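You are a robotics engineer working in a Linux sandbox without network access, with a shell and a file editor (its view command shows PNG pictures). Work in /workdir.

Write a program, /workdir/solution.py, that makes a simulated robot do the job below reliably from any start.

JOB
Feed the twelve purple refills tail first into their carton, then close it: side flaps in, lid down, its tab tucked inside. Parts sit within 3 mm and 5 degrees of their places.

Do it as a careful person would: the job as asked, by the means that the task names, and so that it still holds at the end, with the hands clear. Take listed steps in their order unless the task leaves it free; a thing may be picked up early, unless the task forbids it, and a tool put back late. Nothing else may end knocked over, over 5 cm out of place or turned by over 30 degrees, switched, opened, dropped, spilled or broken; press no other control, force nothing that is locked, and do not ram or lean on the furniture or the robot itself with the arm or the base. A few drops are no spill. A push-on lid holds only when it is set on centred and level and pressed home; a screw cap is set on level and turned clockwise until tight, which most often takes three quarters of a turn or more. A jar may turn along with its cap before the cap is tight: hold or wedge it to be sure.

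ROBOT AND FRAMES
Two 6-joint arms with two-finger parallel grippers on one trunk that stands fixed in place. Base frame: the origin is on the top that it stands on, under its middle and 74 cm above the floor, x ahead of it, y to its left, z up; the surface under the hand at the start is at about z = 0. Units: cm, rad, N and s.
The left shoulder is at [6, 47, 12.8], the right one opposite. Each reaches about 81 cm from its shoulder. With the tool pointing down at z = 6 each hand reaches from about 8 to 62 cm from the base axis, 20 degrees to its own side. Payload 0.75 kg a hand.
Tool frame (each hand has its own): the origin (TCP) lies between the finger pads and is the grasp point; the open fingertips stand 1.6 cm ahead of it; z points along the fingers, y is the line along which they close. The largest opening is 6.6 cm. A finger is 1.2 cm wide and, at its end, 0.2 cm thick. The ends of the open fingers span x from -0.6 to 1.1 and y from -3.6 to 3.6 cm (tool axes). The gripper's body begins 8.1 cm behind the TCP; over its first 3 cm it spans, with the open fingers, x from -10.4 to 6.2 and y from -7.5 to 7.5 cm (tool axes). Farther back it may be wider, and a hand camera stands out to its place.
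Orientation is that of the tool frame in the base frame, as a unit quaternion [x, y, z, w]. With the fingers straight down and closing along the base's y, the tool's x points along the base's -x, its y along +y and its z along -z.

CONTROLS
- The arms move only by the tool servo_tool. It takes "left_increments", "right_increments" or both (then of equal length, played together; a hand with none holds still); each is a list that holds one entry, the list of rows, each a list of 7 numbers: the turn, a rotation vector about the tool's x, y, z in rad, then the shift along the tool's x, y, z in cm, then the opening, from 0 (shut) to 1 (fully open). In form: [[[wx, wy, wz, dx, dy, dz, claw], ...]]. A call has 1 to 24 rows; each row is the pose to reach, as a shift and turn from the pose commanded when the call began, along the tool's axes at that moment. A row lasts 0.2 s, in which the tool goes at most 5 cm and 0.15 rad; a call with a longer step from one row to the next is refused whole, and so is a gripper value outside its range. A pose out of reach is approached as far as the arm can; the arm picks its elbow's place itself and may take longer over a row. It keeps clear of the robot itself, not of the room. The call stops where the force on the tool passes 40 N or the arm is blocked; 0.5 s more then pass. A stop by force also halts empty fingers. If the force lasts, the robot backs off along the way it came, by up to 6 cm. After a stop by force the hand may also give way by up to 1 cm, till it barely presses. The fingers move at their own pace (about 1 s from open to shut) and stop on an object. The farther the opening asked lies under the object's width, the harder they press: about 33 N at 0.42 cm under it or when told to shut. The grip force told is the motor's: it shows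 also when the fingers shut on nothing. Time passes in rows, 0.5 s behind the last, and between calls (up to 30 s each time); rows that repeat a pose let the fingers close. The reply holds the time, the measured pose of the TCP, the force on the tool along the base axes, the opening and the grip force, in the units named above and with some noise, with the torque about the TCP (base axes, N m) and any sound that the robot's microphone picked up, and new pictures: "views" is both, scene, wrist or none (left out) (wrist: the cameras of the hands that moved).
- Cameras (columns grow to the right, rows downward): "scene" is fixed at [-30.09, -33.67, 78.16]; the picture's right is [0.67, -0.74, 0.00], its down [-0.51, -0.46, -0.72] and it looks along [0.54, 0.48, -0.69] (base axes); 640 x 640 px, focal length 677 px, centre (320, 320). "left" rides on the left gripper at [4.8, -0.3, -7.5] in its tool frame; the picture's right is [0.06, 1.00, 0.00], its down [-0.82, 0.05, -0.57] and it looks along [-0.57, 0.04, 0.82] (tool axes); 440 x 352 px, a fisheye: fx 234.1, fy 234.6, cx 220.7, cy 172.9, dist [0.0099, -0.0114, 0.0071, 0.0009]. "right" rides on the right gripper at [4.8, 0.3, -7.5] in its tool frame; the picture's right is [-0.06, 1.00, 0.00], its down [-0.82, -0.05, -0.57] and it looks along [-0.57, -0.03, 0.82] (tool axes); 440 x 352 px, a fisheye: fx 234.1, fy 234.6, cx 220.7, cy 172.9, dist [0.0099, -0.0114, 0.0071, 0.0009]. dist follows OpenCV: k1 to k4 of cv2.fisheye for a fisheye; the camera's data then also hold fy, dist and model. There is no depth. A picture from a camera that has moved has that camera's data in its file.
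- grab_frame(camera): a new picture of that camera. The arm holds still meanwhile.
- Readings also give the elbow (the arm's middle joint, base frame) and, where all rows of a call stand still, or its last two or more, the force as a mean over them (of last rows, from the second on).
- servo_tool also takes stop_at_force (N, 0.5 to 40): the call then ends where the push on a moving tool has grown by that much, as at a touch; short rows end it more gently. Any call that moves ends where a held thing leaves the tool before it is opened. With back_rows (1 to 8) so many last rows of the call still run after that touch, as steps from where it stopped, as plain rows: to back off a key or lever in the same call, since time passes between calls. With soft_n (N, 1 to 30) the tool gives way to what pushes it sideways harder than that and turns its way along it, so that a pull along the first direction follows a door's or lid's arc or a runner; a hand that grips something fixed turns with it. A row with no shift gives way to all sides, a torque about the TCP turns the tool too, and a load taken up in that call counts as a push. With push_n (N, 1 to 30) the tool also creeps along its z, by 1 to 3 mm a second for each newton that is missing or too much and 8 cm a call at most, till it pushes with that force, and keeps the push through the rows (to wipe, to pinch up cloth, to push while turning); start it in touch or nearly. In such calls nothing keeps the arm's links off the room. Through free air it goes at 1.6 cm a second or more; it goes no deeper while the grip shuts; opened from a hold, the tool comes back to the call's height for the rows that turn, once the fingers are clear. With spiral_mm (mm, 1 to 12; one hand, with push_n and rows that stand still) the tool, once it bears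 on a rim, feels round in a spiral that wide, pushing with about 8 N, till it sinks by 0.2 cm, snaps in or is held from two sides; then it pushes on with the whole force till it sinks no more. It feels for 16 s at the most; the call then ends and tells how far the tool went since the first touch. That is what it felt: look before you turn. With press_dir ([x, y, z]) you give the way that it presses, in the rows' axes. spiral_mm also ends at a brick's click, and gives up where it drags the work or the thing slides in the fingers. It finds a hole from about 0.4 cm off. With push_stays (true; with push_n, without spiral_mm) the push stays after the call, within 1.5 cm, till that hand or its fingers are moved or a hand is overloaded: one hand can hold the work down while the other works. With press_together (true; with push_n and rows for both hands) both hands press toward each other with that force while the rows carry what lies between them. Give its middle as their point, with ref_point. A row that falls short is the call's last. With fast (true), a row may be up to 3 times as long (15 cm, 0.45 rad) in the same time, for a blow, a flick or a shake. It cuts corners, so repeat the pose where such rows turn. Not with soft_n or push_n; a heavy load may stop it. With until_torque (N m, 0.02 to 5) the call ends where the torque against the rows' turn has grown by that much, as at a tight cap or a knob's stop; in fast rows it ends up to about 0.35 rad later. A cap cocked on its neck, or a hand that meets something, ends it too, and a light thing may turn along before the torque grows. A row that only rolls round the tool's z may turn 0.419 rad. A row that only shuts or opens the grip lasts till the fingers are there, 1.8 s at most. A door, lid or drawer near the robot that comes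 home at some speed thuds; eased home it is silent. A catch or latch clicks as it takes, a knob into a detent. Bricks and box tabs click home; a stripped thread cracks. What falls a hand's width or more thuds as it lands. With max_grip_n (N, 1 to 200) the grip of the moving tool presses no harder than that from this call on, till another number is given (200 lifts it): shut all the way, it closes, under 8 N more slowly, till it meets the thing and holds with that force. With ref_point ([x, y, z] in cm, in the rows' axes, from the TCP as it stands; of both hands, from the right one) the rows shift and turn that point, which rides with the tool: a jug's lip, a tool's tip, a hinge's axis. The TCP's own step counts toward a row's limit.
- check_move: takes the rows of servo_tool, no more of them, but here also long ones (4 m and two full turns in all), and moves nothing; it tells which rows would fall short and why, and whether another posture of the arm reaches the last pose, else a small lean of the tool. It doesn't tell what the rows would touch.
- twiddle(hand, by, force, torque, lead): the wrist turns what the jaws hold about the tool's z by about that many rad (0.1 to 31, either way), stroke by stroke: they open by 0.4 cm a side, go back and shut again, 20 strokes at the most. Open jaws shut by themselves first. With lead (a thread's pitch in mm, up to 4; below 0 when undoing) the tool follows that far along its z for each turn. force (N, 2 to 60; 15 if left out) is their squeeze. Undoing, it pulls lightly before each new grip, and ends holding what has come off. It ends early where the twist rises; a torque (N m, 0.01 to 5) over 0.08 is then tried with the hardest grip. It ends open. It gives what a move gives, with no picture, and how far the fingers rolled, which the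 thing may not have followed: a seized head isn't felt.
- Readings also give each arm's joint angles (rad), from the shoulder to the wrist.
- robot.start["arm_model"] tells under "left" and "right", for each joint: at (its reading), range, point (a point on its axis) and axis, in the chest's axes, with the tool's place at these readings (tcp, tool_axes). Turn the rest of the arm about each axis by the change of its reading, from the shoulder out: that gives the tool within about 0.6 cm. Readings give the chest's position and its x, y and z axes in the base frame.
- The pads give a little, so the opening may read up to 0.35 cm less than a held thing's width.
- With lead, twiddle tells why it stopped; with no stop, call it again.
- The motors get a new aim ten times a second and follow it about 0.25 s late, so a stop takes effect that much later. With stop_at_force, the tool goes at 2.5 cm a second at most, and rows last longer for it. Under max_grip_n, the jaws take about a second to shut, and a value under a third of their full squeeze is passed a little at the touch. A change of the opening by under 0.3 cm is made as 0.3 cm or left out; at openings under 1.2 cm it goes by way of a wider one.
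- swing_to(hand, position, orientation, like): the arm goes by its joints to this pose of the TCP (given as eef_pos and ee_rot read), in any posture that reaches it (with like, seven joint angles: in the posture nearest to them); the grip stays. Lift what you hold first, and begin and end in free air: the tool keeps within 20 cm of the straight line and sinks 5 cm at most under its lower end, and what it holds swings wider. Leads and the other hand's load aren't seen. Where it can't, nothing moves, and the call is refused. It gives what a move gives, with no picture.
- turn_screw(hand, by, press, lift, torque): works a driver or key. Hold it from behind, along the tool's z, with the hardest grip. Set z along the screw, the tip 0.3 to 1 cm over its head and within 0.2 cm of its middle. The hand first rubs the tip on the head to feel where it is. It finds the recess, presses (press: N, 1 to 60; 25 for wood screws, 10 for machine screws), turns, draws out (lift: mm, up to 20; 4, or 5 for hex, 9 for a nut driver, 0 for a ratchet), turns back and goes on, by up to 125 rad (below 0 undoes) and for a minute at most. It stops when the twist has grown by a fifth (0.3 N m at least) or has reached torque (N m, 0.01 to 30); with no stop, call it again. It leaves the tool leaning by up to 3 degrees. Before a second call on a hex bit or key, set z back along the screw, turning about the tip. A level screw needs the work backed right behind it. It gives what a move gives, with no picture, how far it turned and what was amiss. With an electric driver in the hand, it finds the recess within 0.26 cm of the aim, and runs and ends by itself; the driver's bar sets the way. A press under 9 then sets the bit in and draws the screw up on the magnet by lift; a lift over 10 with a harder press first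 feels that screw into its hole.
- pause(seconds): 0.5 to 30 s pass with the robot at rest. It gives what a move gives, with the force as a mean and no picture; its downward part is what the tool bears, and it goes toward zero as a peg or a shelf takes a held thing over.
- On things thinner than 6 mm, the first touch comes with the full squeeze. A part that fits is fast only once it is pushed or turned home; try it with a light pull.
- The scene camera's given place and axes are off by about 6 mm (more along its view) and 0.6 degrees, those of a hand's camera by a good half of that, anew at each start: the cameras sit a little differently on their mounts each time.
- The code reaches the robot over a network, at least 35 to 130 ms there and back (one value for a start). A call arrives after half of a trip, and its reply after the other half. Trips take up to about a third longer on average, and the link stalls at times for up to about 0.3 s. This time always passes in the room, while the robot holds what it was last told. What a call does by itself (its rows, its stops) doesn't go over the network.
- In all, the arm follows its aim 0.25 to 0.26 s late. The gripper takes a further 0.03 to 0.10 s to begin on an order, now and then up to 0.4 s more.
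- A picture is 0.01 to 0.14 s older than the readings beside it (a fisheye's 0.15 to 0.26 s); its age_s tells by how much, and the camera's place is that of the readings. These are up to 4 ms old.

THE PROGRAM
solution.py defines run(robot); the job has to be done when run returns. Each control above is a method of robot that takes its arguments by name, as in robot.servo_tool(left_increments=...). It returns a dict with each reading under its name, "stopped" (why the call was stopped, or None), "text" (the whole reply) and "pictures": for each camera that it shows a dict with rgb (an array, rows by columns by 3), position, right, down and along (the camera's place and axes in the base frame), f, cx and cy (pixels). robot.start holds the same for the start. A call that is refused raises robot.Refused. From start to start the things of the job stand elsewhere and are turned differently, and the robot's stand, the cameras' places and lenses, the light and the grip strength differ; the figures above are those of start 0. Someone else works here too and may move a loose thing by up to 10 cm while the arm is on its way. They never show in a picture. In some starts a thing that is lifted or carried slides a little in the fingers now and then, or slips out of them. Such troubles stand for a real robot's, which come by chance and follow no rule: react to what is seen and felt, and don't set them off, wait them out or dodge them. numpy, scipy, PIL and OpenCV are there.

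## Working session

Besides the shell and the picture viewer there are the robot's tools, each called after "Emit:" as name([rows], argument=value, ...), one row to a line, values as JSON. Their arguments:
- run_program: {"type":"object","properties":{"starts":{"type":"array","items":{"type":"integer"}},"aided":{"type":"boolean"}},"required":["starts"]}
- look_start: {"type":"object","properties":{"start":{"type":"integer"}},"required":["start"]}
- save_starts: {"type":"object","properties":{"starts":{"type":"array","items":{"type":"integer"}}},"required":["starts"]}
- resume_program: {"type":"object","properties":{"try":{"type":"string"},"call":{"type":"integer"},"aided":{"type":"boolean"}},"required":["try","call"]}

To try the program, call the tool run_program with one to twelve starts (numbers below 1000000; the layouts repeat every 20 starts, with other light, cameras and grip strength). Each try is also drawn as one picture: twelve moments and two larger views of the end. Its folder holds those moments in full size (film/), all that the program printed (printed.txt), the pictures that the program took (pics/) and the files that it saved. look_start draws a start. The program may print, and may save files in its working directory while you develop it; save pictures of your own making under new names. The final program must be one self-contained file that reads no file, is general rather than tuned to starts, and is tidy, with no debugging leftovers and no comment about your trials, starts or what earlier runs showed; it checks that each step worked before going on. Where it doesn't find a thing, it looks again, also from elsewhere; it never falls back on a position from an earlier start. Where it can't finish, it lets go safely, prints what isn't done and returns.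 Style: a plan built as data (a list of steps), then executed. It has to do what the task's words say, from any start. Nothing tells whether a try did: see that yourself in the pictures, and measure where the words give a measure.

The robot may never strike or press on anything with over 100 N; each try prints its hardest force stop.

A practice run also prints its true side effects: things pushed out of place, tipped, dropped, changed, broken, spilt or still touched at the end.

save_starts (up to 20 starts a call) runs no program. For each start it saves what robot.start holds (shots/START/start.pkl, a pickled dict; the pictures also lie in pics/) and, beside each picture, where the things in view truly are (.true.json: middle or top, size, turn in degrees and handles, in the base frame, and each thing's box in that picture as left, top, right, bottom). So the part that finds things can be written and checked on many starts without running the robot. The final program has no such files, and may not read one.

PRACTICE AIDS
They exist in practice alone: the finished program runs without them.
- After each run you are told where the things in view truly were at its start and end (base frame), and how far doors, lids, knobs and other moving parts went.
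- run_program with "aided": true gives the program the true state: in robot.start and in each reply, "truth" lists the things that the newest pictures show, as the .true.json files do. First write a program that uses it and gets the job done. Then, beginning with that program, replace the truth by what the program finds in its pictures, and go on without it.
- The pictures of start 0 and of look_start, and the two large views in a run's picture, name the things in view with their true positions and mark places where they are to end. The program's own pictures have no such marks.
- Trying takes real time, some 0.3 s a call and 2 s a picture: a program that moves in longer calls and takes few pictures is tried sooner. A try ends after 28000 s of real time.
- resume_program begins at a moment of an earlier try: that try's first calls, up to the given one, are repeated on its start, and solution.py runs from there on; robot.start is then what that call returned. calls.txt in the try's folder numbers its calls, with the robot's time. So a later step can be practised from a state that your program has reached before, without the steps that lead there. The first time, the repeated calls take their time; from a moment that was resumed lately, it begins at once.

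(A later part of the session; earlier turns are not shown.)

View /workdir/v/a.png

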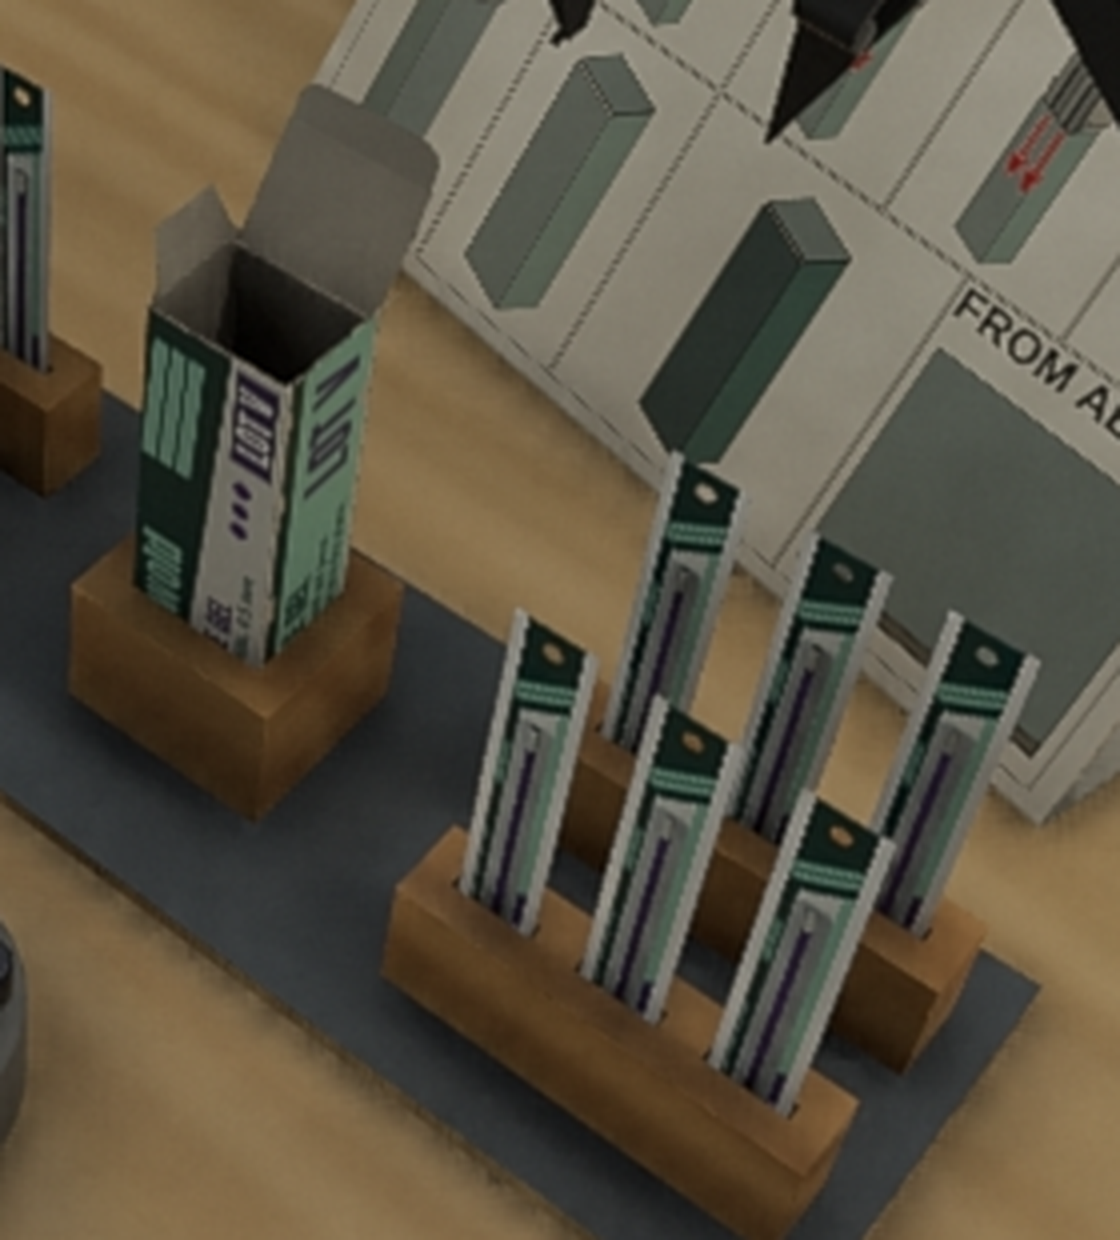

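View /workdir/v/b.png

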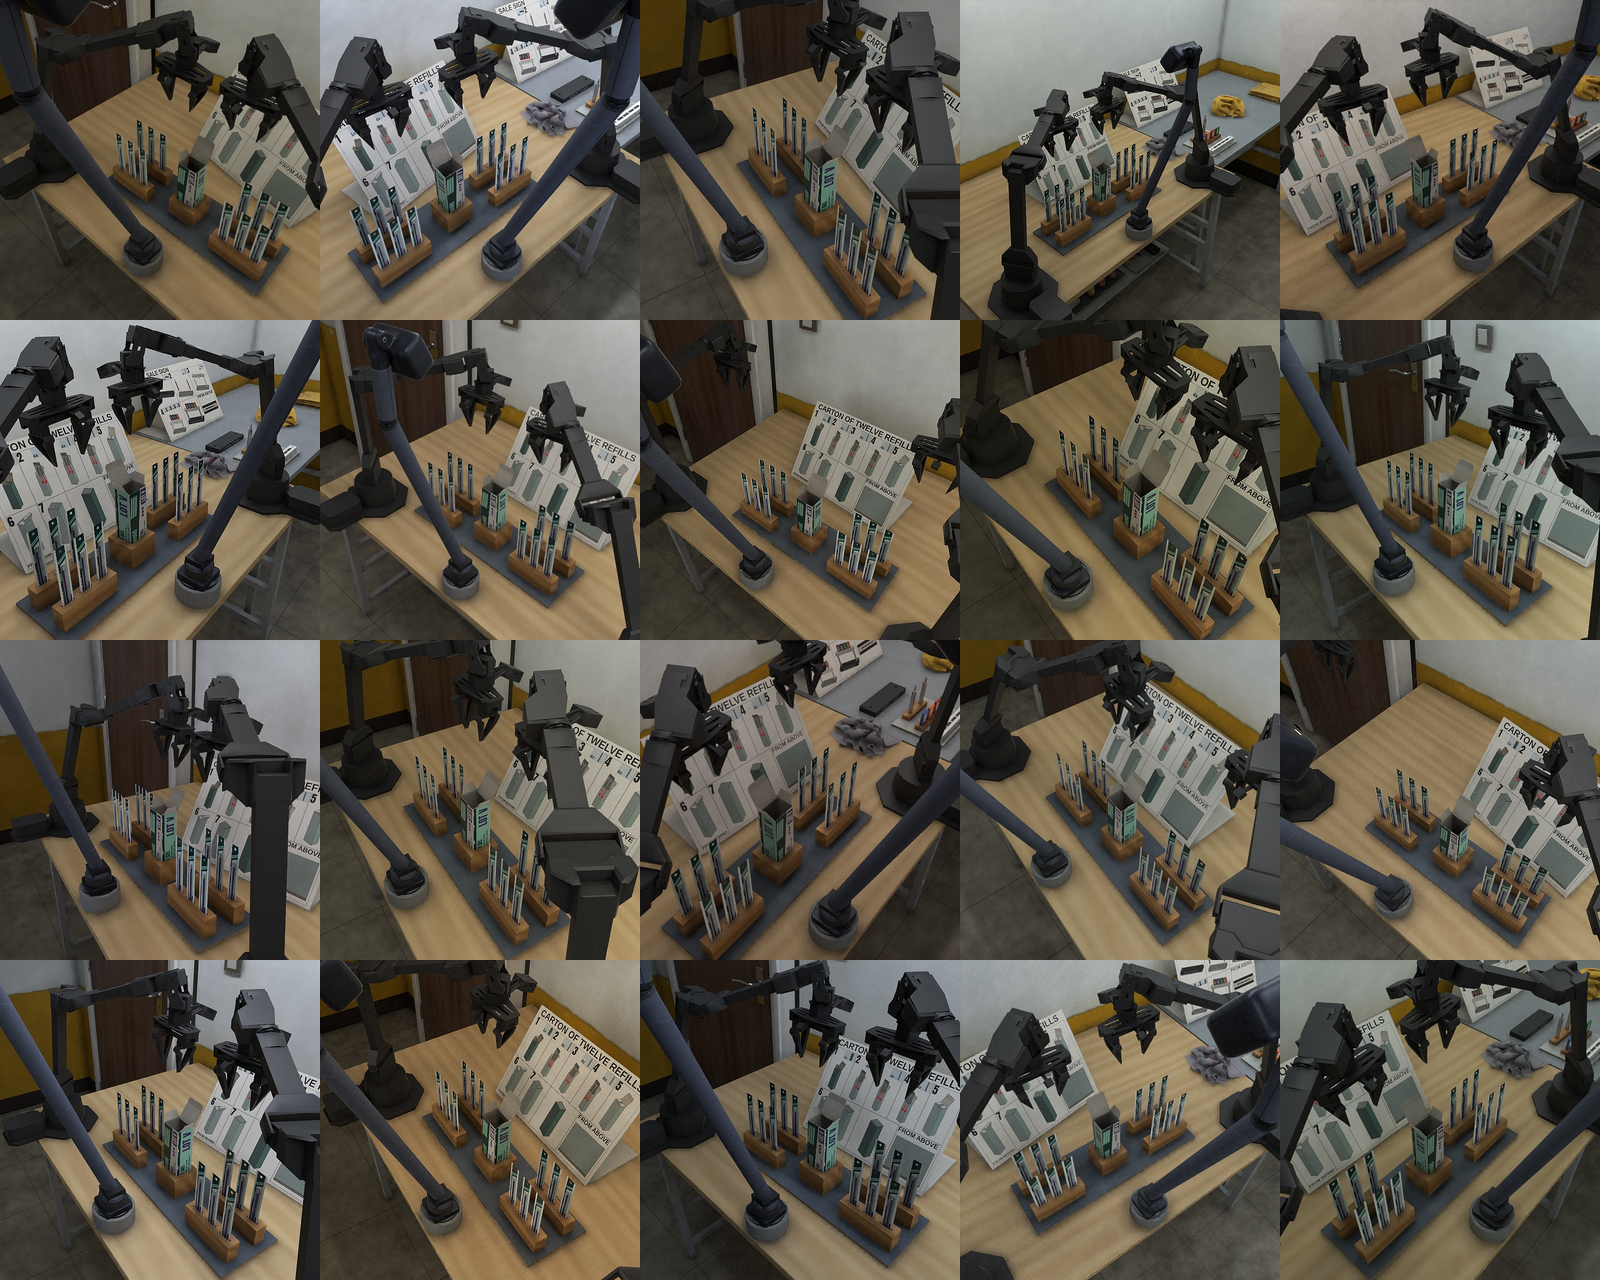

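```bash
cd /workdir; python3 -c "
import json,glob
seen=set()
for f in sorted(glob.glob('shots/*/pics/*.true.json')):
    for t in json.load(open(f))['things']:
        k=(t['name'],str(t.get('size')))
        if k not in seen: seen.add(k); print(f,t)
from PIL import Image
W=Image.new('RGB',(1600,1600))
W.paste(Image.open('shots/7/pics/000_scene.png').crop((300,140,580,420)).resize((800,800),Image.LANCZOS),(0,0))
W.paste(Image.open('shots/16/pics/000_scene.png').crop((340,80,640,380)).resize((800,800),Image.LANCZOS),(800,0))
W.paste(Image.open('shots/0/pics/000_right.png').rotate(180).resize((800,640),Image.LANCZOS),(0,800))
W.paste(Image.open('shots/1/pics/000_left.png').rotate(180).resize((800,640),Image.LANCZOS),(800,800))
W.save('v/a.png')
"; pip list 2>/dev/null
```

```text
shots/0/pics/000_left.true.json {'name': 'purple ink refill', 'centre': [14.8, 14.0, 10.3], 'size': [18.0, 2.7, 0.4], 'yaw': 180.0, 'tilt': 90, 'foot_top_z': [1.3, 19.3], 'box': [226, -69, 292, -26]}
shots/0/pics/000_left.true.json {'name': 'purple ink carton tuck tab', 'centre': [23.4, 0.5, 24.1], 'handles': [[23.6, 0.5, 24.6]], 'moves': 'turns', 'axis': [0.0, -1.0, 0.0], 'pivot': [23.2, 0.5, 23.5], 'now': 12.0, 'shut_open': [100.0, 0.0], 'box': [16, 51, 86, 83]}
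shots/0/pics/000_left.true.json {'name': 'purple ink carton lid', 'centre': [22.0, 0.5, 21.7], 'handles': [[23.1, 0.5, 23.3]], 'moves': 'turns', 'axis': [0.0, 1.0, 0.0], 'pivot': [20.9, 0.5, 20.1], 'now': 122.0, 'shut_open': [0.0, 150.0], 'box': [22, 9, 108, 72]}
shots/0/pics/000_left.true.json {'name': 'purple ink carton right flap', 'centre': [19.0, -2.7, 21.0], 'handles': [[18.8, -3.1, 21.7]], 'moves': 'turns', 'axis': [1.0, 0.0, 0.0], 'pivot': [18.8, -2.2, 20.1], 'now': 118.0, 'shut_open': [0.0, 140.0], 'box': [-4, -33, 70, 52]}
shots/0/pics/000_left.true.json {'name': 'purple ink carton left flap', 'centre': [19.0, 3.6, 21.1], 'handles': [[18.8, 3.9, 21.7]], 'moves': 'turns', 'axis': [-1.0, 0.0, 0.0], 'pivot': [18.8, 3.2, 20.1], 'now': 112.0, 'shut_open': [0.0, 140.0], 'box': [81, -45, 124, 23]}
shots/7/pics/000_left.true.json {'name': 'purple ink refill carton', 'centre': [18.8, -4.5, 10.7], 'size': [5.4, 4.7, 18.8], 'yaw': -90.0, 'tilt': 0, 'foot_top_z': [1.3, 20.1]}
```

View /workdir/v/a.png

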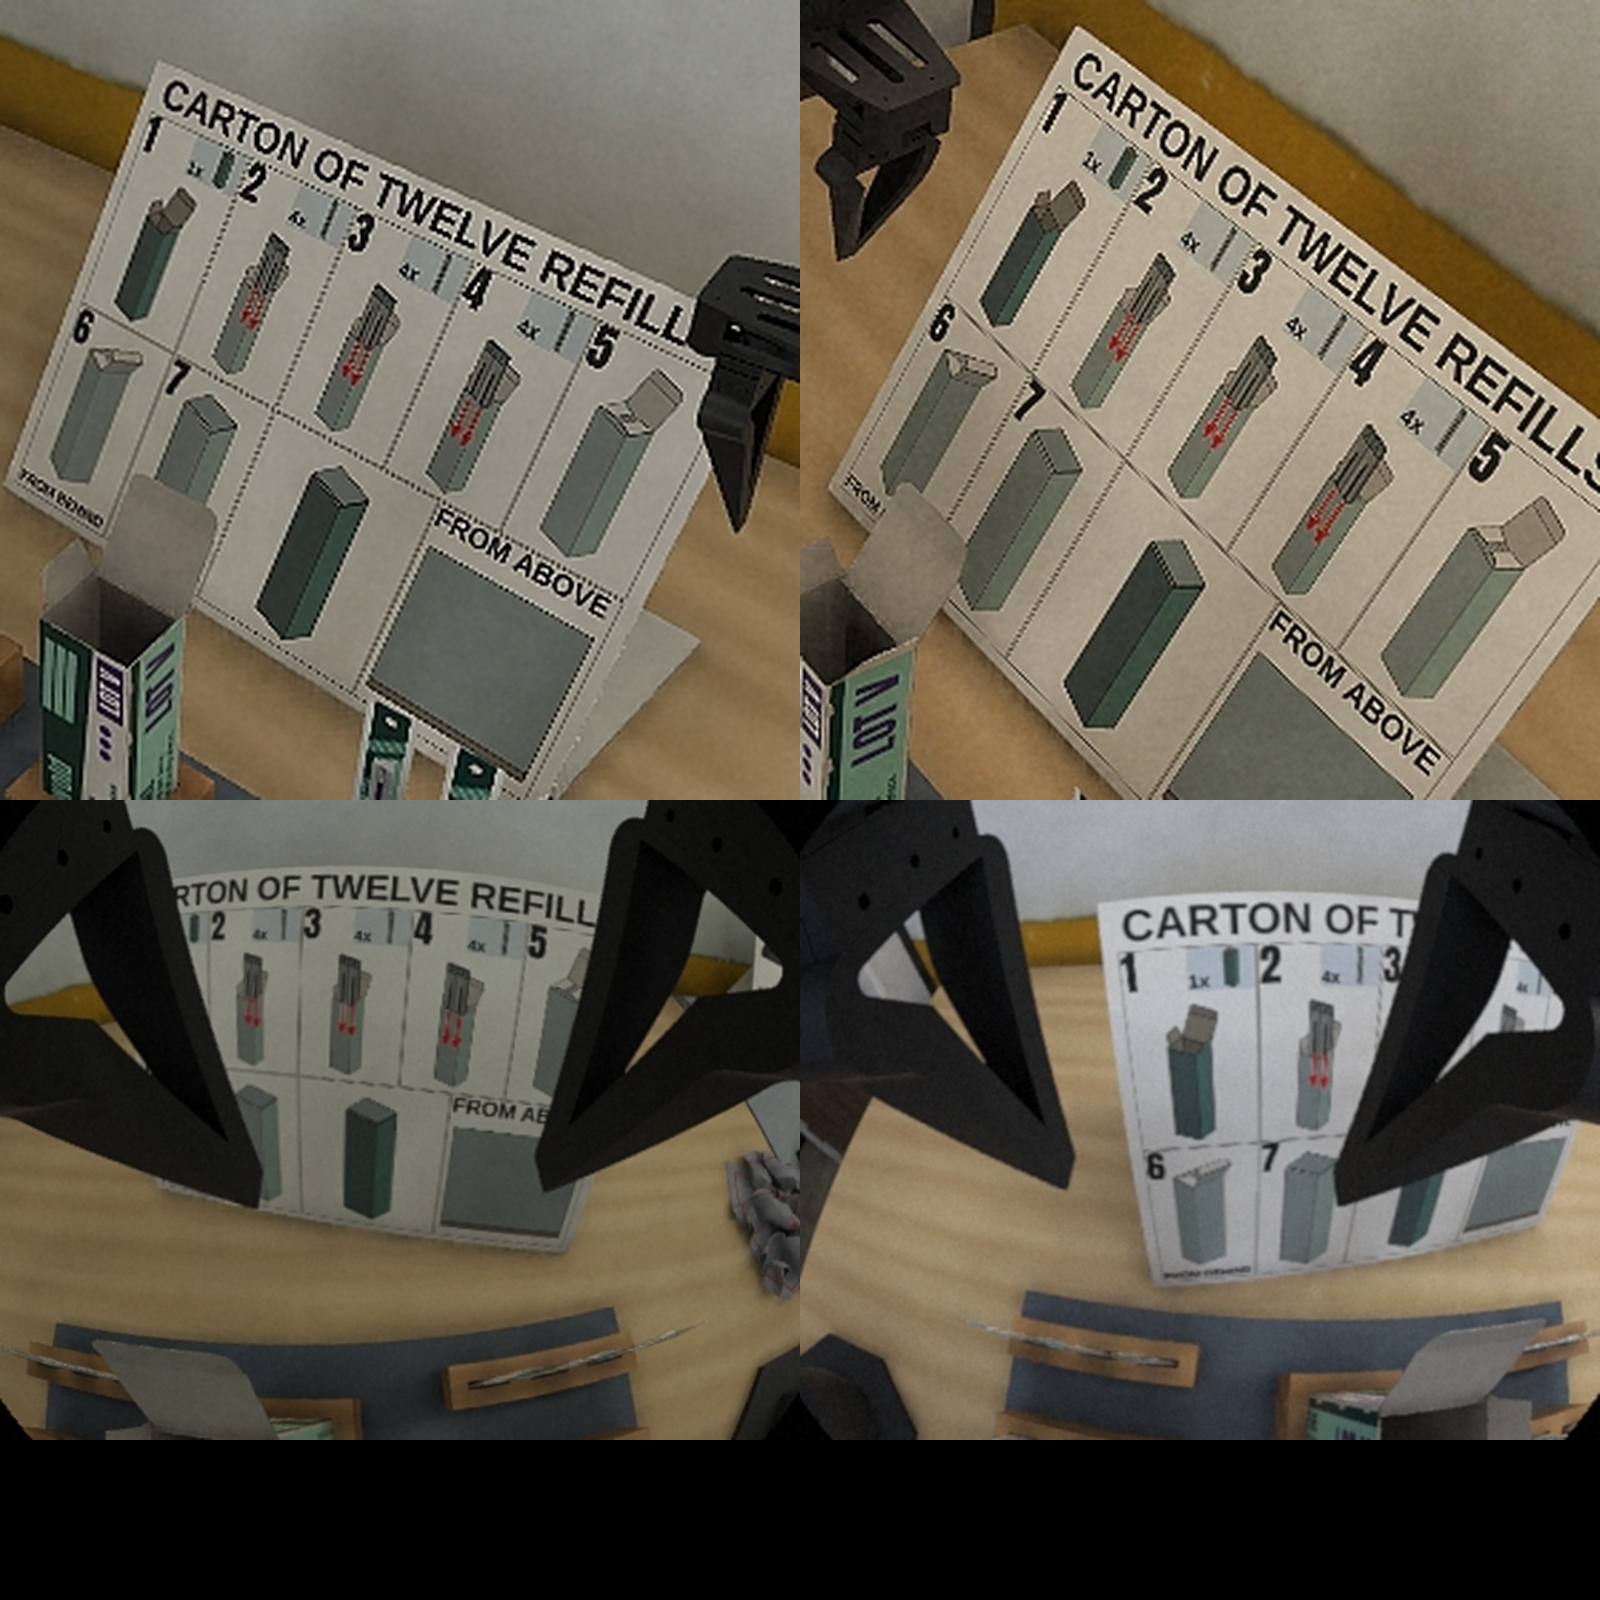

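```bash
cd /workdir; mkdir -p dev; cat > dev/base.py <<'E'
import numpy as np, cv2, pickle, time, json
from scipy.spatial.transform import Rotation as Rot

def unit(v):
    v=np.asarray(v,float); return v/np.linalg.norm(v)
def rv(v): return Rot.from_rotvec(np.asarray(v,float)).as_matrix()
def logR(R): return Rot.from_matrix(R).as_rotvec()
def frame(z,x):
    z=unit(z); x=np.asarray(x,float); x=unit(x-z*(x@z)); return np.stack([x,np.cross(z,x),z],1)

class Cam:
    def __init__(s,pic):
        s.rgb=pic.get('rgb'); s.p=np.array(pic['position'],float)
        s.R=Rot.from_matrix(np.stack([pic['right'],pic['down'],pic['along']],1)).as_matrix()
        s.f=np.array([pic['f'],pic.get('fy',pic['f'])],float); s.c=np.array([pic['cx'],pic['cy']],float)
        s.k=np.array(pic['dist'],float) if pic.get('model')=='fisheye' else None
    def project(s,P):
        q=(np.asarray(P,float)-s.p)@s.R
        if s.k is None: return q[...,:2]/q[...,2:]*s.f+s.c
        r=np.linalg.norm(q[...,:2],axis=-1,keepdims=True)+1e-12
        t=np.arctan2(r,q[...,2:]); t2=t*t
        return q[...,:2]/r*t*(1+t2*(s.k[0]+t2*(s.k[1]+t2*(s.k[2]+t2*s.k[3]))))*s.f+s.c
    def ray(s,uv):
        m=(np.asarray(uv,float)-s.c)/s.f
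        if s.k is None: d=np.concatenate([m,np.ones_like(m[...,:1])],-1)
        else:
            td=np.linalg.norm(m,axis=-1,keepdims=True)+1e-12; t=td.copy()
            for _ in range(6):
                t2=t*t; t=td/(1+t2*(s.k[0]+t2*(s.k[1]+t2*(s.k[2]+t2*s.k[3]))))
            d=np.concatenate([m/td*np.sin(t),np.cos(t)],-1)
        d=d@s.R.T
        return d/np.linalg.norm(d,axis=-1,keepdims=True)
    def on_z(s,uv,z):
        d=s.ray(uv); return s.p+d*((z-s.p[2])/d[...,2:])

class Kin:
    def __init__(s,m,chest):
        s.at=np.array(m['at']); s.rng=np.array(m['range']); s.pt=np.array(m['point'])+chest; s.ax=np.array(m['axis'])
        s.p0=np.array(m['tcp'])+chest; s.R0=Rot.from_matrix(np.array(m['tool_axes']).T).as_matrix()
    def fk(s,q,jac=False):
        R=np.eye(3); t=np.zeros(3); A=[];P=[]
        for i in range(7):
            A.append(R@s.ax[i]); P.append(R@s.pt[i]+t)
            Ri=rv(s.ax[i]*(q[i]-s.at[i])); t=t+R@(s.pt[i]-Ri@s.pt[i]); R=R@Ri
        p=R@s.p0+t; Rt=R@s.R0
        if not jac: return p,Rt
        J=np.array([np.r_[np.cross(a,p-o),a] for a,o in zip(A,P)]).T
        return p,Rt,J,np.array(P)
    def ik(s,p,R,q0):
        q=np.array(q0,float)
        for _ in range(100):
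            pp,RR,J,_=s.fk(q,True); w=np.r_[1,1,1,20,20,20.]
            e=np.r_[p-pp,logR(R@RR.T)]*w; J=J*w[:,None]
            dq=np.linalg.solve(J.T@J+1.0*np.eye(7),J.T@e); dq*=min(1,0.3/(abs(dq).max()+1e-9))
            q=np.clip(q+dq,s.rng[:,0],s.rng[:,1])
            if np.linalg.norm(e)<1e-3: break
        return q,np.linalg.norm(e)
E
cat > t1.py <<'E'
import sys; sys.path.insert(0,'dev')
from base import *
np.set_printoptions(precision=2,suppress=True,linewidth=150)
d=pickle.load(open('shots/7/start.pkl','rb'))
c=Cam(d['pictures']['scene'])
def px(x,y): return np.array([300+x*.35,140+y*.35])
print('sheet bottom',c.on_z(px(5,485),0),c.on_z(px(540,800),0))
for z in (18,20,22,24,26): print(z,c.on_z(px(160,60),z))
d=pickle.load(open('shots/0/start.pkl','rb'))
K=Kin(d['arm_model']['left'],np.array(d['chest position']))
print(K.fk(d['left_joint angles']))
for up in (0,1):
  for tilt in (0,15,25,35,45,60,75,90):
    t=np.radians(tilt); z=[0,-np.sin(t),-np.cos(t)]; x=np.array([0,np.cos(t),-np.sin(t)])*(-1 if up else 1)
    R=frame(z,x); o=[]
    for p in ([14.8,28,18],[22.8,9,18],[18.8,-4.5,40],[18.8,0.5,40],[18.8,-4.5,20]):
        best=min((K.ik(np.array(p),R,[1.3,0,0,1,0,1,j]) for j in ((2.8,-2.8) if up else (0,))),key=lambda a:a[1])
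        o.append(f"{best[0][[0,1,3,4,5,6]]} {best[1]:.1f}")
    print(up,tilt,*o,sep='\n    ')
E
python3 t1.py
```

```text
sheet bottom [40.47 19.33  0.  ] [ 39.14 -22.4    0.  ]
18 [67.69 27.09 18.  ]
20 [64.76 25.02 20.  ]
22 [61.84 22.94 22.  ]
24 [58.91 20.87 24.  ]
26 [55.99 18.79 26.  ]
(array([26.47, 11.7 , 29.86]), array([[-1.  ,  0.01, -0.01],
       [ 0.  ,  1.  ,  0.02],
       [ 0.01,  0.02, -1.  ]]))
0
    0
    [ 1.14 -0.49  2.2  -0.    1.43 -0.43] 0.0
    [ 1.16  0.2   1.48 -0.    1.47 -0.42] 0.0
    [ 1.33  0.47  0.48 -0.    2.   -0.24] 8.4
    [ 1.3   0.66  0.03 -0.    2.2  -0.27] 5.9
    [ 1.33  0.72  0.55 -0.    1.86 -0.24] 0.0
0
    15
    [ 1.01 -0.65  2.32  0.15  1.25 -0.6 ] 0.0
    [ 1.1   0.05  1.7   0.13  1.17 -0.51] 0.0
    [ 1.3   0.62  0.14  0.07  2.05 -0.22] 5.5
    [ 1.27  0.63  0.03  0.09  2.2  -0.24] 2.7
    [ 1.3   0.44  1.07  0.07  1.38 -0.27] 0.0
0
    25
    [ 0.88 -0.75  2.41  0.3   1.16 -0.77] 0.0
    [ 1.05 -0.04  1.84  0.26  0.97 -0.62] 0.0
    [ 1.28  0.66  0.03  0.13  1.99 -0.21] 2.9
    [ 1.25  0.49  0.28  0.15  1.96 -0.24] 0.0
    [ 1.28  0.31  1.3   0.13  1.11 -0.32] 0.0
0
    35
    [ 0.71 -0.84  2.51  0.51  1.1  -1.01] 0.0
    [ 1.01 -0.11  1.98  0.45  0.79 -0.8 ] 0.0
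    [ 1.26  0.53  0.28  0.18  1.74 -0.23] 0.0
    [ 1.22  0.19  0.85  0.2   1.52 -0.3 ] 0.0
    [ 1.26  0.22  1.5   0.23  0.85 -0.41] 0.0
0
    45
    [ 0.51 -0.89  2.6   0.76  1.12 -1.3 ] 0.0
    [ 0.96 -0.15  2.11  0.75  0.64 -1.1 ] 0.0
    [ 1.24  0.23  0.87  0.24  1.29 -0.31] 0.0
    [ 1.19  0.04  1.13  0.28  1.23 -0.37] 0.0
    [ 1.24  0.15  1.67  0.41  0.6  -0.58] 0.0
0
    60
    [ 0.19 -0.91  2.75  1.09  1.28 -1.72] 0.0
    [ 0.89 -0.17  2.28  1.42  0.58 -1.77] 0.0
    [ 1.21  0.05  1.27  0.41  0.85 -0.47] 0.0
    [ 1.16 -0.11  1.45  0.48  0.85 -0.55] 0.0
    [ 1.21  0.1   1.88  1.15  0.34 -1.32] 0.0
0
    75
    [-0.03 -0.8   2.88  1.33  1.47 -2.08] 0.0
    [ 0.84 -0.1   2.41  1.99  0.78 -2.36] 0.0
    [ 1.19 -0.04  1.54  0.83  0.5  -0.87] 0.0
    [ 1.13 -0.19  1.7   0.92  0.54 -0.97] 0.0
    [ 1.19  0.13  2.03  2.24  0.47 -2.4 ] 0.0
0
    90
    [-0.11 -0.5   3.    1.48  1.64 -2.5 ] 0.0
    [ 0.82  0.04  2.48  2.29  1.13 -2.69] 0.0
    [ 1.19 -0.06  1.73  1.82  0.4  -1.84] 0.0
    [ 1.12 -0.21  1.89  1.8   0.46 -1.82] 0.0
    [ 1.19  0.22  2.11  2.61  0.84 -2.77] 0.0
1
    0
    [ 1.14 -0.49  2.2   0.    1.43  2.71] 0.0
    [1.15 0.2  1.48 0.   1.47 2.72] 0.0
    [1.33 0.48 0.48 0.   2.   2.9 ] 8.4
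    [1.3  0.66 0.03 0.   2.2  2.87] 5.9
    [1.33 0.72 0.56 0.   1.86 2.9 ] 0.0
1
    15
    [ 1.   -0.65  2.32  0.15  1.25  2.54] 0.0
    [1.1  0.05 1.7  0.13 1.16 2.63] 0.0
    [1.3  0.53 0.33 0.07 1.97 2.91] 5.6
    [1.27 0.63 0.03 0.09 2.2  2.9 ] 2.7
    [1.3  0.44 1.07 0.07 1.38 2.87] 0.0
1
    25
    [ 0.88 -0.75  2.41  0.3   1.15  2.37] 0.0
    [ 1.05 -0.04  1.84  0.26  0.97  2.52] 0.0
    [1.28 0.66 0.03 0.13 1.99 2.93] 2.9
    [1.25 0.48 0.29 0.15 1.95 2.9 ] 0.0
    [1.28 0.31 1.3  0.14 1.11 2.82] 0.0
1
    35
    [ 0.71 -0.84  2.51  0.51  1.1   2.13] 0.0
    [ 1.01 -0.11  1.98  0.45  0.79  2.34] 0.0
    [1.26 0.53 0.29 0.18 1.74 2.91] 0.0
    [1.22 0.19 0.85 0.2  1.52 2.84] 0.0
    [1.26 0.22 1.5  0.24 0.85 2.73] 0.0
1
    45
    [ 0.51 -0.89  2.6   0.76  1.12  1.84] 0.0
    [ 0.96 -0.15  2.11  0.75  0.64  2.04] 0.0
    [1.24 0.23 0.87 0.24 1.29 2.84] 0.0
    [1.19 0.04 1.14 0.28 1.23 2.77] 0.0
    [1.24 0.15 1.67 0.42 0.6  2.55] 0.0
1
    60
    [ 0.19 -0.91  2.75  1.1   1.28  1.42] 0.0
    [ 0.89 -0.17  2.28  1.42  0.58  1.37] 0.0
    [1.21 0.05 1.27 0.42 0.85 2.67] 0.0
    [ 1.16 -0.11  1.45  0.48  0.85  2.59] 0.0
    [1.21 0.1  1.88 1.16 0.34 1.82] 0.0
1
    75
    [-0.03 -0.8   2.88  1.33  1.47  1.06] 0.0
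    [ 0.84 -0.1   2.41  1.99  0.79  0.78] 0.0
    [ 1.19 -0.04  1.54  0.84  0.5   2.27] 0.0
    [ 1.13 -0.19  1.7   0.93  0.54  2.17] 0.0
    [1.19 0.13 2.03 2.24 0.47 0.74] 0.0
1
    90
    [-0.11 -0.5   3.    1.48  1.64  0.64] 0.0
    [0.82 0.05 2.48 2.29 1.14 0.45] 0.0
    [ 1.19 -0.06  1.73  1.82  0.4   1.3 ] 0.0
    [ 1.12 -0.21  1.89  1.8   0.46  1.31] 0.0
    [ 1.19  0.22  2.12 -0.53 -0.84 -2.77] 0.0
```

```bash
cd /workdir; cat > dev/arm.py <<'E'

np.set_printoptions(precision=2,suppress=True,linewidth=170)
class Bot:
    def __init__(s,robot):
        s.r=robot; s.last=robot.start; s.n=0
        s.cmd={h:s.read(h) for h in ('left','right')}
        s.claw={h:min(1.0,s.last[h+'_grip_width']/6.6) for h in ('left','right')}
        s.truth=robot.start.get('truth')
    def read(s,h):
        return np.array(s.last[h+'_eef_pos'],float),Rot.from_quat(s.last[h+'_ee_rot']).as_matrix()
    def took(s,r):
        if 'left_eef_pos' in r or 'right_eef_pos' in r: s.last={**s.last,**r}
        if r.get('truth'): s.truth=r['truth']
        s.n+=1
        return r
    def path(s,h,way,claw=None,v=2.5,w=0.12,hold=1,**kw):
        """way: list of (p,R[,claw])"""
        poses=[]; p0,R0=s.cmd[h]
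        c=s.claw[h] if claw is None else claw
        for t in way:
            p,R=np.array(t[0],float),t[1]
            if len(t)>2: c=t[2]
            a=logR(R0.T@R); n=max(1,int(np.ceil(max(np.linalg.norm(p-p0)/v,np.linalg.norm(a)/w))))
            poses+=[(p0+(p-p0)*i/n,R0@rv(a*i/n),c) for i in range(1,n+1)]; p0,R0=p,R
        poses+=[poses[-1]]*hold
        for i in range(0,len(poses),24):
            part=poses[i:i+24]; p0,R0=s.cmd[h]
            rows=[[*map(float,logR(R0.T@R)),*map(float,R0.T@(p-p0)),float(c)] for p,R,c in part]
            r=s.took(s.r.servo_tool(**{h+'_increments':[rows]},**kw))
            s.cmd[h]=part[-1][:2]; s.claw[h]=part[-1][2]
            if r['stopped']:
                print('STOP',h,r['stopped']); s.cmd[h]=s.read(h); break
        return r
    def go(s,h,p,R=None,**kw):
        return s.path(h,[(p,s.cmd[h][1] if R is None else R)],**kw)
    def swing(s,h,p,R,like=None):
        kw={} if like is None else {'like':[float(x) for x in like]}
        r=s.took(s.r.swing_to(hand=h,position=[float(x) for x in p],orientation=[float(x) for x in Rot.from_matrix(R).as_quat()],**kw))
        s.cmd[h]=(np.array(p,float),R); return r
    def shot(s,cam,name=None):
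        r=s.took(s.r.grab_frame(camera=cam)); pic=r['pictures'][cam]
        if name: pickle.dump({'pic':pic,'last':{k:v for k,v in s.last.items() if k not in('pictures',)},'cmd':dict(s.cmd),'truth':s.truth},open(f'{name}.pkl','wb'))
        return pic
    def say(s,h,tag=''):
        p,R=s.read(h); pc,Rc=s.cmd[h]
        print(f'[{s.n}] t={s.last["clock"]} {tag} {h} p',p,'off',p-pc,'roff',np.degrees(logR(R@Rc.T)),'F',s.last[h+'_wrist_force'],'w',s.last[h+'_grip_width'],s.last[h+'_gripper_force'],'q',s.last[h+'_joint angles'])
def tilted(h,deg):
    sg=1 if h=='left' else -1; t=np.radians(deg)
    return frame([0,-sg*np.sin(t),-np.cos(t)],[0,-sg*np.cos(t),np.sin(t)])
def cam_pose(h,at,look,down):
    """tool pose that puts the hand camera at `at` looking at `look` with picture-down near `down`"""
    sg=1 if h=='left' else -1
    Rc=Rot.from_matrix(np.array([[.06*sg,1,0],[-.82,.05*sg,-.57],[-.57,.035*sg,.82]]).T).as_matrix()
    z=unit(np.subtract(look,at)); x=unit(np.cross(down,z)); C=np.stack([x,np.cross(z,x),z],1)
    R=C@Rc.T; return np.array(at,float)-R@np.array([4.8,-.3*sg,-7.5]),R
E
cat > dev/e1.py <<'E'
def run(robot):
    b=Bot(robot)
    print(robot.start.keys())
    r=b.go('left',[27,22,33]); print(r['text']); b.say('left')
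    # sheet
    p,R=cam_pose('right',[36,-2,27],[50,-2,20],[0,0,1]); print(p,R)
    r=b.go('right',p,R); b.say('right'); r=robot.grab_frame(camera='right'); print(r.keys(), r['text'])
    p,R=cam_pose('right',[38,4,25],[50,4,19],[0,0,1]); b.go('right',p,R); b.say('right'); b.shot('right')
    p,R=cam_pose('right',[38,-3,25],[50,-3,19],[0,0,1]); b.go('right',p,R); b.say('right'); b.shot('right')
    b.go('right',[28,-22,34],frame([0,0,-1],[-1,0,0])); b.say('right')
    R=tilted('left',40)
    r=b.swing('left',[18.8,20,30],R,like=[.8,-.4,0,2,.5,.9,2.3]); print(r['text']); b.say('left'); b.shot('left','a0')
    for i,p in enumerate([[18.8,10,34],[18.8,0.5,38],[18.8,0.5,30],[18.8,0.5,25.5],[18.8,10,28],[14.8,23,26],[14.8,23,21]]):
        b.go('left',p,hold=2); b.say('left'); b.shot('left',f'a{i+1}')
    b.shot('scene')
E
cat > mk.sh <<'E'
#!/bin/sh
cd /workdir/dev; cat "$@" > ../solution.py
E
chmod +x mk.sh; ./mk.sh base.py arm.py e1.py
```

```text
(no output)
```

Emit:
run_program(starts=[0], aided=true)

```text
start 0: the program ran to its end; ended at 26 s after 25 calls; force stops 0; side effects: none; picture: runs/003_start0/film.png
truly, at the start (base frame, cm): purple ink refill middle [14.8, 14.0, 10.3], turned 180.0 degrees; purple ink refill middle [22.8, 14.0, 10.3], turned 180.0 degrees; purple ink refill middle [14.8, 18.5, 10.3], turned 180.0 degrees; purple ink refill middle [22.8, 18.5, 10.3], turned 180.0 degrees; purple ink refill middle [14.8, 23.0, 10.3], turned 180.0 degrees; purple ink refill middle [22.8, 23.0, 10.3], turned 180.0 degrees; purple ink refill middle [14.8, -13.0, 10.3], turned 180.0 degrees; purple ink refill middle [22.8, -13.0, 10.3], turned 180.0 degrees; purple ink refill middle [14.8, -17.5, 10.3], turned 180.0 degrees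; purple ink refill middle [22.8, -17.5, 10.3], turned 180.0 degrees; purple ink refill middle [14.8, -22.0, 10.3], turned 180.0 degrees; purple ink refill middle [22.8, -22.0, 10.3], turned 180.0 degrees; purple ink carton tuck tab middle [23.4, 0.5, 24.1], turned to 12.0 degrees (shut 100.0, open 0.0); purple ink carton lid middle [22.0, 0.5, 21.7], turned to 122.0 degrees (shut 0.0, open 150.0); purple ink carton right flap middle [19.0, -2.7, 21.0], turned to 118.0 degrees (shut 0.0, open 140.0); purple ink carton left flap middle [19.0, 3.6, 21.1], turned to 112.0 degrees (shut 0.0, open 140.0)
truly, at the end (base frame, cm): purple ink refill middle [14.8, 14.0, 10.3], turned 1.0 degrees; purple ink refill middle [22.8, 14.0, 10.3], turned 1.0 degrees; purple ink refill middle [14.8, 18.5, 10.3], turned 1.0 degrees; purple ink refill middle [22.8, 18.5, 10.3], turned 1.0 degrees; purple ink refill middle [14.8, 23.0, 10.3], turned 1.0 degrees; purple ink refill middle [22.8, 23.0, 10.3], turned 1.0 degrees; purple ink refill middle [14.8, -13.0, 10.3], turned 1.0 degrees; purple ink refill middle [22.8, -13.0, 10.3], turned 1.0 degrees; purple ink refill middle [14.8, -17.5, 10.3], turned 1.0 degrees; purple ink refill middle [22.8, -17.5, 10.3], turned 1.0 degrees; purple ink refill middle [14.8, -22.0, 10.3], turned 1.0 degrees; purple ink refill middle [22.8, -22.0, 10.3], turned 1.0 degrees; purple ink carton left flap middle [19.0, 3.6, 21.1], turned to 112.0 degrees (shut 0.0, open 140.0); purple ink carton lid middle [22.1, 0.5, 21.6], turned to 123.8 degrees (shut 0.0, open 150.0); purple ink carton tuck tab middle [23.5, 0.5, 24.1], turned to 12.0 degrees (shut 100.0, open 0.0); purple ink refill carton middle [18.8, 0.5, 10.7], turned -90.0 degrees
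truly, parts that move: purple ink carton tuck tab turns from 100 (shut) to 0 (open) degrees: 12 at the start, 12 to 12 on the way, 12 at the end; purple ink carton lid turns from 0 (shut) to 150 (open) degrees: 122 at the start, 122 to 123.8 on the way, 123.8 at the end; purple ink carton right flap turns from 0 (shut) to 140 (open) degrees: 118 at the start, 118 to 118 on the way, 118 at the end; purple ink carton left flap turns from 0 (shut) to 140 (open) degrees: 112 at the start, 112 to 112 on the way, 112 at the end
.95  1.58] roff [ 0.24  0.37 -0.33] F [-3.1, -5.7, -0.8] w 6.6 0.0 q [1.016, 0.881, 0.0, 0.257, -0.419, 1.714, 0.84]
[5] t=6.7  right p [44.03 -7.89 21.17] off [-1.79 -4.88  0.45] roff [-1.08  0.92  0.15] F [5.2, 7.6, 0.0] w 6.6 0.1 q [0.941, 0.468, 0.0, 1.04, -0.403, 1.365, 0.902]
[7] t=10.0  right p [ 26.25 -27.    35.41] off [-1.75 -5.    1.41] roff [ 0.34  0.34 -0.11] F [0.2, 1.3, 0.1] w 6.6 0.0 q [0.771, -0.166, 0.0, 1.325, 0.01, 1.981, 0.778]
clock: 11.9
left_eef_pos: [18.84, 19.96, 29.51]
left_ee_rot: [-0.665, 0.669, -0.233, -0.237]
left_wrist_force: [3.8, -3.7, 4.6]
left_ft_torque: [0.13, -0.04, -0.09]
left_grip_width: 6.6
left_gripper_force: 0.1
left_joint angles: [0.841, -0.539, 0.0, 1.995, 0.475, 1.192, 2.339]
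left_elbow: [-0.9, 54.68, 41.6]
right_eef_pos: [26.24, -27.01, 35.42]
right_ee_rot: [0.001, 1.0, 0.004, -0.003]
right_wrist_force: [0.6, 1.6, -0.1]
right_ft_torque: [0.02, -0.09, -0.15]
right_grip_width: 6.6
right_gripper_force: 0.1
right_joint angles: [0.771, -0.166, 0.0, 1.325, 0.012, 1.981, 0.778]
right_elbow: [6.71, -46.31, 43.4]
chest position: [0.02, -0.01, 12.79]
chest axes: [[1.0, 0.0, 0.0], [0.0, 1.0, 0.0], [0.0, 0.0, 1.0]]
[8] t=11.9  left p [18.84 19.96 29.51] off [ 0.04 -0.04 -0.49] roff [ 1.18  0.19 -0.42] F [3.8, -3.7, 4.6] w 6.6 0.1 q [0.841, -0.539, 0.0, 1.995, 0.475, 1.192, 2.339]
[10] t=14.1  left p [18.82 10.12 33.08] off [ 0.02  0.12 -0.92] roff [1.18 0.42 0.19] F [-1.8, 6.4, -5.3] w 6.6 0.0 q [1.084, -0.26, 0.0, 1.653, 0.332, 1.154, 2.618]
[12] t=16.2  left p [18.91  0.45 36.99] off [ 0.11 -0.05 -1.01] roff [1.36 0.39 0.12] F [-2.9, 8.3, -7.2] w 6.6 0.0 q [1.206, 0.08, 0.0, 1.138, 0.237, 1.292, 2.789]
[14] t=18.3  left p [19.    0.3  28.55] off [ 0.2  -0.2  -1.45] roff [2.05 0.62 0.29] F [3.0, -8.6, 3.6] w 6.6 0.1 q [1.208, 0.031, 0.0, 1.484, 0.267, 1.014, 2.716]
[16] t=19.8  left p [18.89  0.42 24.12] off [ 0.09 -0.08 -1.38] roff [1.95 0.67 0.19] F [3.0, -8.4, 1.8] w 6.6 0.0 q [1.208, 0.028, 0.0, 1.635, 0.298, 0.871, 2.663]
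[18] t=21.7  left p [18.81  9.74 27.16] off [ 0.01 -0.26 -0.84] roff [ 1.54  0.51 -0.01] F [1.4, -6.4, 1.8] w 6.6 0.1 q [1.089, -0.26, 0.0, 1.85, 0.367, 0.972, 2.543]
[20] t=24.1  left p [14.75 22.95 25.55] off [-0.05 -0.05 -0.45] roff [ 0.75  0.23 -0.08] F [2.2, -3.1, 3.6] w 6.6 0.1 q [0.913, -0.728, 0.0, 2.236, 0.452, 1.105, 2.389]
[22] t=25.6  left p [14.7  23.13 20.73] off [-0.1   0.13 -0.27] roff [ 0.67  0.3  -0.11] F [0.0, -2.5, 3.4] w 6.6 0.1 q [0.906, -0.731, 0.0, 2.4, 0.501, 0.967, 2.293]
```

```bash
cd /workdir; ls runs/003_start0 runs/003_start0/pics; head -c 3500 runs/003_start0/printed.txt; cat runs/003_start0/calls.txt | cut -c1-200 | head -8
cat > mont.py <<'E'
import sys
from PIL import Image, ImageDraw
def mont(files,out='v/a.png',cols=3,scale=1.2,crop=None,gain=1.0):
    ims=[Image.open(f).convert('RGB') for f in files]
    if crop: ims=[i.crop(crop) for i in ims]
    w,h=[int(x*scale) for x in ims[0].size]
    W=Image.new('RGB',(w*min(cols,len(ims)),h*((len(ims)+cols-1)//cols)))
    for k,(i,f) in enumerate(zip(ims,files)):
        s=min(w/i.size[0],h/i.size[1]); i=i.resize((int(i.size[0]*s),int(i.size[1]*s)),Image.LANCZOS)
        if gain!=1: i=i.point(lambda v:int(255*(v/255)**(1/gain)))
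        ImageDraw.Draw(i).text((3,3),f.split('/')[-1],fill=(255,255,0)); W.paste(i,(k%cols*w,k//cols*h))
    W.save(out)
if __name__=='__main__':
    import argparse
    a=argparse.ArgumentParser(); a.add_argument('f',nargs='+'); a.add_argument('-o',default='v/a.png'); a.add_argument('-c',type=int,default=3); a.add_argument('-s',type=float,default=1.2); a.add_argument('-g',type=float,default=1); a.add_argument('-k',type=int,nargs=4)
    a=a.parse_args(); mont(a.f,a.o,a.c,a.s,a.k,a.g)
E
python3 mont.py runs/003_start0/pics/0{0[1-9],[1-9]?}*.png -s 1.1 -g 1.4
```

```text
runs/003_start0:
a0.pkl
a1.pkl
a2.pkl
a3.pkl
a4.pkl
a5.pkl
a6.pkl
a7.pkl
calls.txt
film
film.png
pics
printed.txt
solution.py

runs/003_start0/pics:
000_left.json
000_left.png
000_right.json
000_right.png
000_scene.json
000_scene.png
003_right.json
003_right.png
006_right.json
006_right.png
008_right.json
008_right.png
012_left.json
012_left.png
014_left.json
014_left.png
016_left.json
016_left.png
019_left.json
019_left.png
021_left.json
021_left.png
023_left.json
023_left.png
026_left.json
026_left.png
028_left.json
028_left.png
029_scene.json
029_scene.png
dict_keys(['stopped', 'text', 'clock', 'left_eef_pos', 'left_ee_rot', 'left_wrist_force', 'left_ft_torque', 'left_grip_width', 'left_gripper_force', 'left_joint angles', 'left_elbow', 'right_eef_pos', 'right_ee_rot', 'right_wrist_force', 'right_ft_torque', 'right_grip_width', 'right_gripper_force', 'right_joint angles', 'right_elbow', 'chest position', 'chest axes', 'truth', 'pictures', 'arm_model'])
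clock: 1.8
left_eef_pos: [27.01, 21.78, 32.95]
left_ee_rot: [0.003, 1.0, 0.006, -0.007]
left_wrist_force: [4.5, -5.5, 5.3]
left_ft_torque: [-0.01, -0.08, 0.1]
left_grip_width: 6.6
left_gripper_force: 0.1
left_joint angles: [0.874, -0.035, 0.0, 1.269, 0.002, 1.927, 0.869]
left_elbow: [9.1, 43.29, 43.0]
right_eef_pos: [27.75, -7.84, 29.58]
right_ee_rot: [-0.004, 1.0, -0.01, -0.005]
right_wrist_force: [2.6, 3.8, 3.2]
right_ft_torque: [-0.07, 0.05, 0.01]
right_grip_width: 6.6
right_gripper_force: 0.0
right_joint angles: [1.063, 0.419, 0.0, 0.75, 0.002, 1.995, 1.056]
right_elbow: [14.61, -31.6, 37.8]
left joints allow a turn about the tool's z of: [3.84, -2.094]
chest position: [0.02, -0.01, 12.79]
chest axes: [[1.0, 0.0, 0.0], [0.0, 1.0, 0.0], [0.0, 0.0, 1.0]]
[1] t=1.8  left p [27.01 21.78 32.95] off [ 0.01 -0.22 -0.05] roff [-0.23  0.12  0.  ] F [4.5, -5.5, 5.3] w 6.6 0.1 q [0.874, -0.035, 0.0, 1.269, 0.002, 1.927, 0.869]
[43.82 -2.01 22.72] [[-0.88 -0.05  0.48]
 [-0.06  1.    0.  ]
 [-0.48 -0.03 -0.88]]
[2] t=4.2  right p [43.38 -1.91 22.66] off [-0.44  0.1  -0.06] roff [-0.04  0.5  -0.17] F [-8.5, -13.9, -5.9] w 6.6 0.2 q [1.016, 0.735, 0.0, 0.524, -0.412, 1.607, 0.883]
dict_keys(['stopped', 'text', 'taken', 'truth', 'pictures']) taken
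[3] t=5.2  right p [43.98 -0.96 22.3 ] off [-1.84 -4.95  1.58] roff [ 0.24  0.37 -0.33] F [-3.1, -5.7, -0.8] w 6.6 0.0 q [1.016, 0.881, 0.0, 0.257, -0.419, 1.714, 0.84]
[5] t=6.7  right p [44.03 -7.89 21.17] off [-1.79 -4.88  0.45] roff [-1.08  0.92  0.15] F [5.2, 7.6, 0.0] w 6.6 0.1 q [0.941, 0.468, 0.0, 1.04, -0.403, 1.365, 0.902]
[7] t=10.0  right p [ 26.25 -27.    35.41] off [-1.75 -5.    1.41] roff [ 0.34  0.34 -0.11] F [0.2, 1.3, 0.1] w 6.6 0.0 q [0.771, -0.166, 0.0, 1.325, 0.01, 1.981, 0.778]
clock: 11.9
left_eef_pos: [18.84, 19.96, 29.51]
left_ee_rot: [-0.665, 0.669, -0.233, -0.237]
left_wrist_force: [3.8, -3.7, 4.6]
left_ft_torque: [0.13, -0.04, -0.09]
left_grip_width: 6.6
left_gripper_force: 0.1
left_joint angles: [0.841, -0.539, 0.0, 1.995, 0.475, 1.192, 2.339]
left_elbow: [-0.9, 54.68, 41.6]
right_eef_pos: [26.24, -27.01, 35.42]
right_ee_rot: [0.001, 1.0, 0.004, -0.003]
right_wrist_force: [0.6, 1.6, -0.1]
right_ft_torque: [0.02, -0.09, -0.15]
right_grip_width: 6.6
right_gripper_force: 0.1
right_joint angles: [0.771, -0.166, 0.0, 1.325, 0.012, 1.981, 0.778]
right_elbow: [6.71, -46.31, 43.4]
chest position: [0.02, -0.01, 12.79]
chest axes: [[1.0, 0.0, 0.0], [0.0, 1.0, 0.0], [0.0, 0.0, 1.0]]
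[8] t=11.9  left p [18.84 19.96 29.51] off [ 0.04 -0.04 -0.49] roff [ 1.18  0.19 -0.42] F [3.8, -3.7, 4.6] w 6.6 0.1 q [0.841, -0.539, 0.0, 1.995, 0.475, 1.192, 2.339]
[10] t=14.1  left p [18.82 10.12 33.08] off [ 0.02  0.12 -0.92] roff [1.18 0.42 0.19] F [-1.8, 6.4, -5.3] w 6.6 0.0 q [1.084, -0.26, 0.0, 1.653, 0.332, 1.154, 2.618]
[12] t=16.2  left p [18.91  0.45 36.99] off [ 0.11 -0.05 -1.01] roff [1.36 0.39 0.12] F [-2.9, 8.3, -7.2] w 6.6 0.0 q [1.206, 0.08, 0.0, 1.138, 0.237, 1.292, 2.789]
[14] t=18.3  left p [19.    0.3  28.55] off [ 0.2  -0.2  -1.45] roff [2.05 0.62 0.29] F [3.0, -8.6, 3.6] w 6.6 0.1 q [1.21 1.8 s servo_tool
2 4.2 s servo_tool
3 4.3 s grab_frame
4 5.2 s servo_tool
5 5.3 s grab_frame
6 6.7 s servo_tool
7 6.8 s grab_frame
8 10.0 s servo_tool
```

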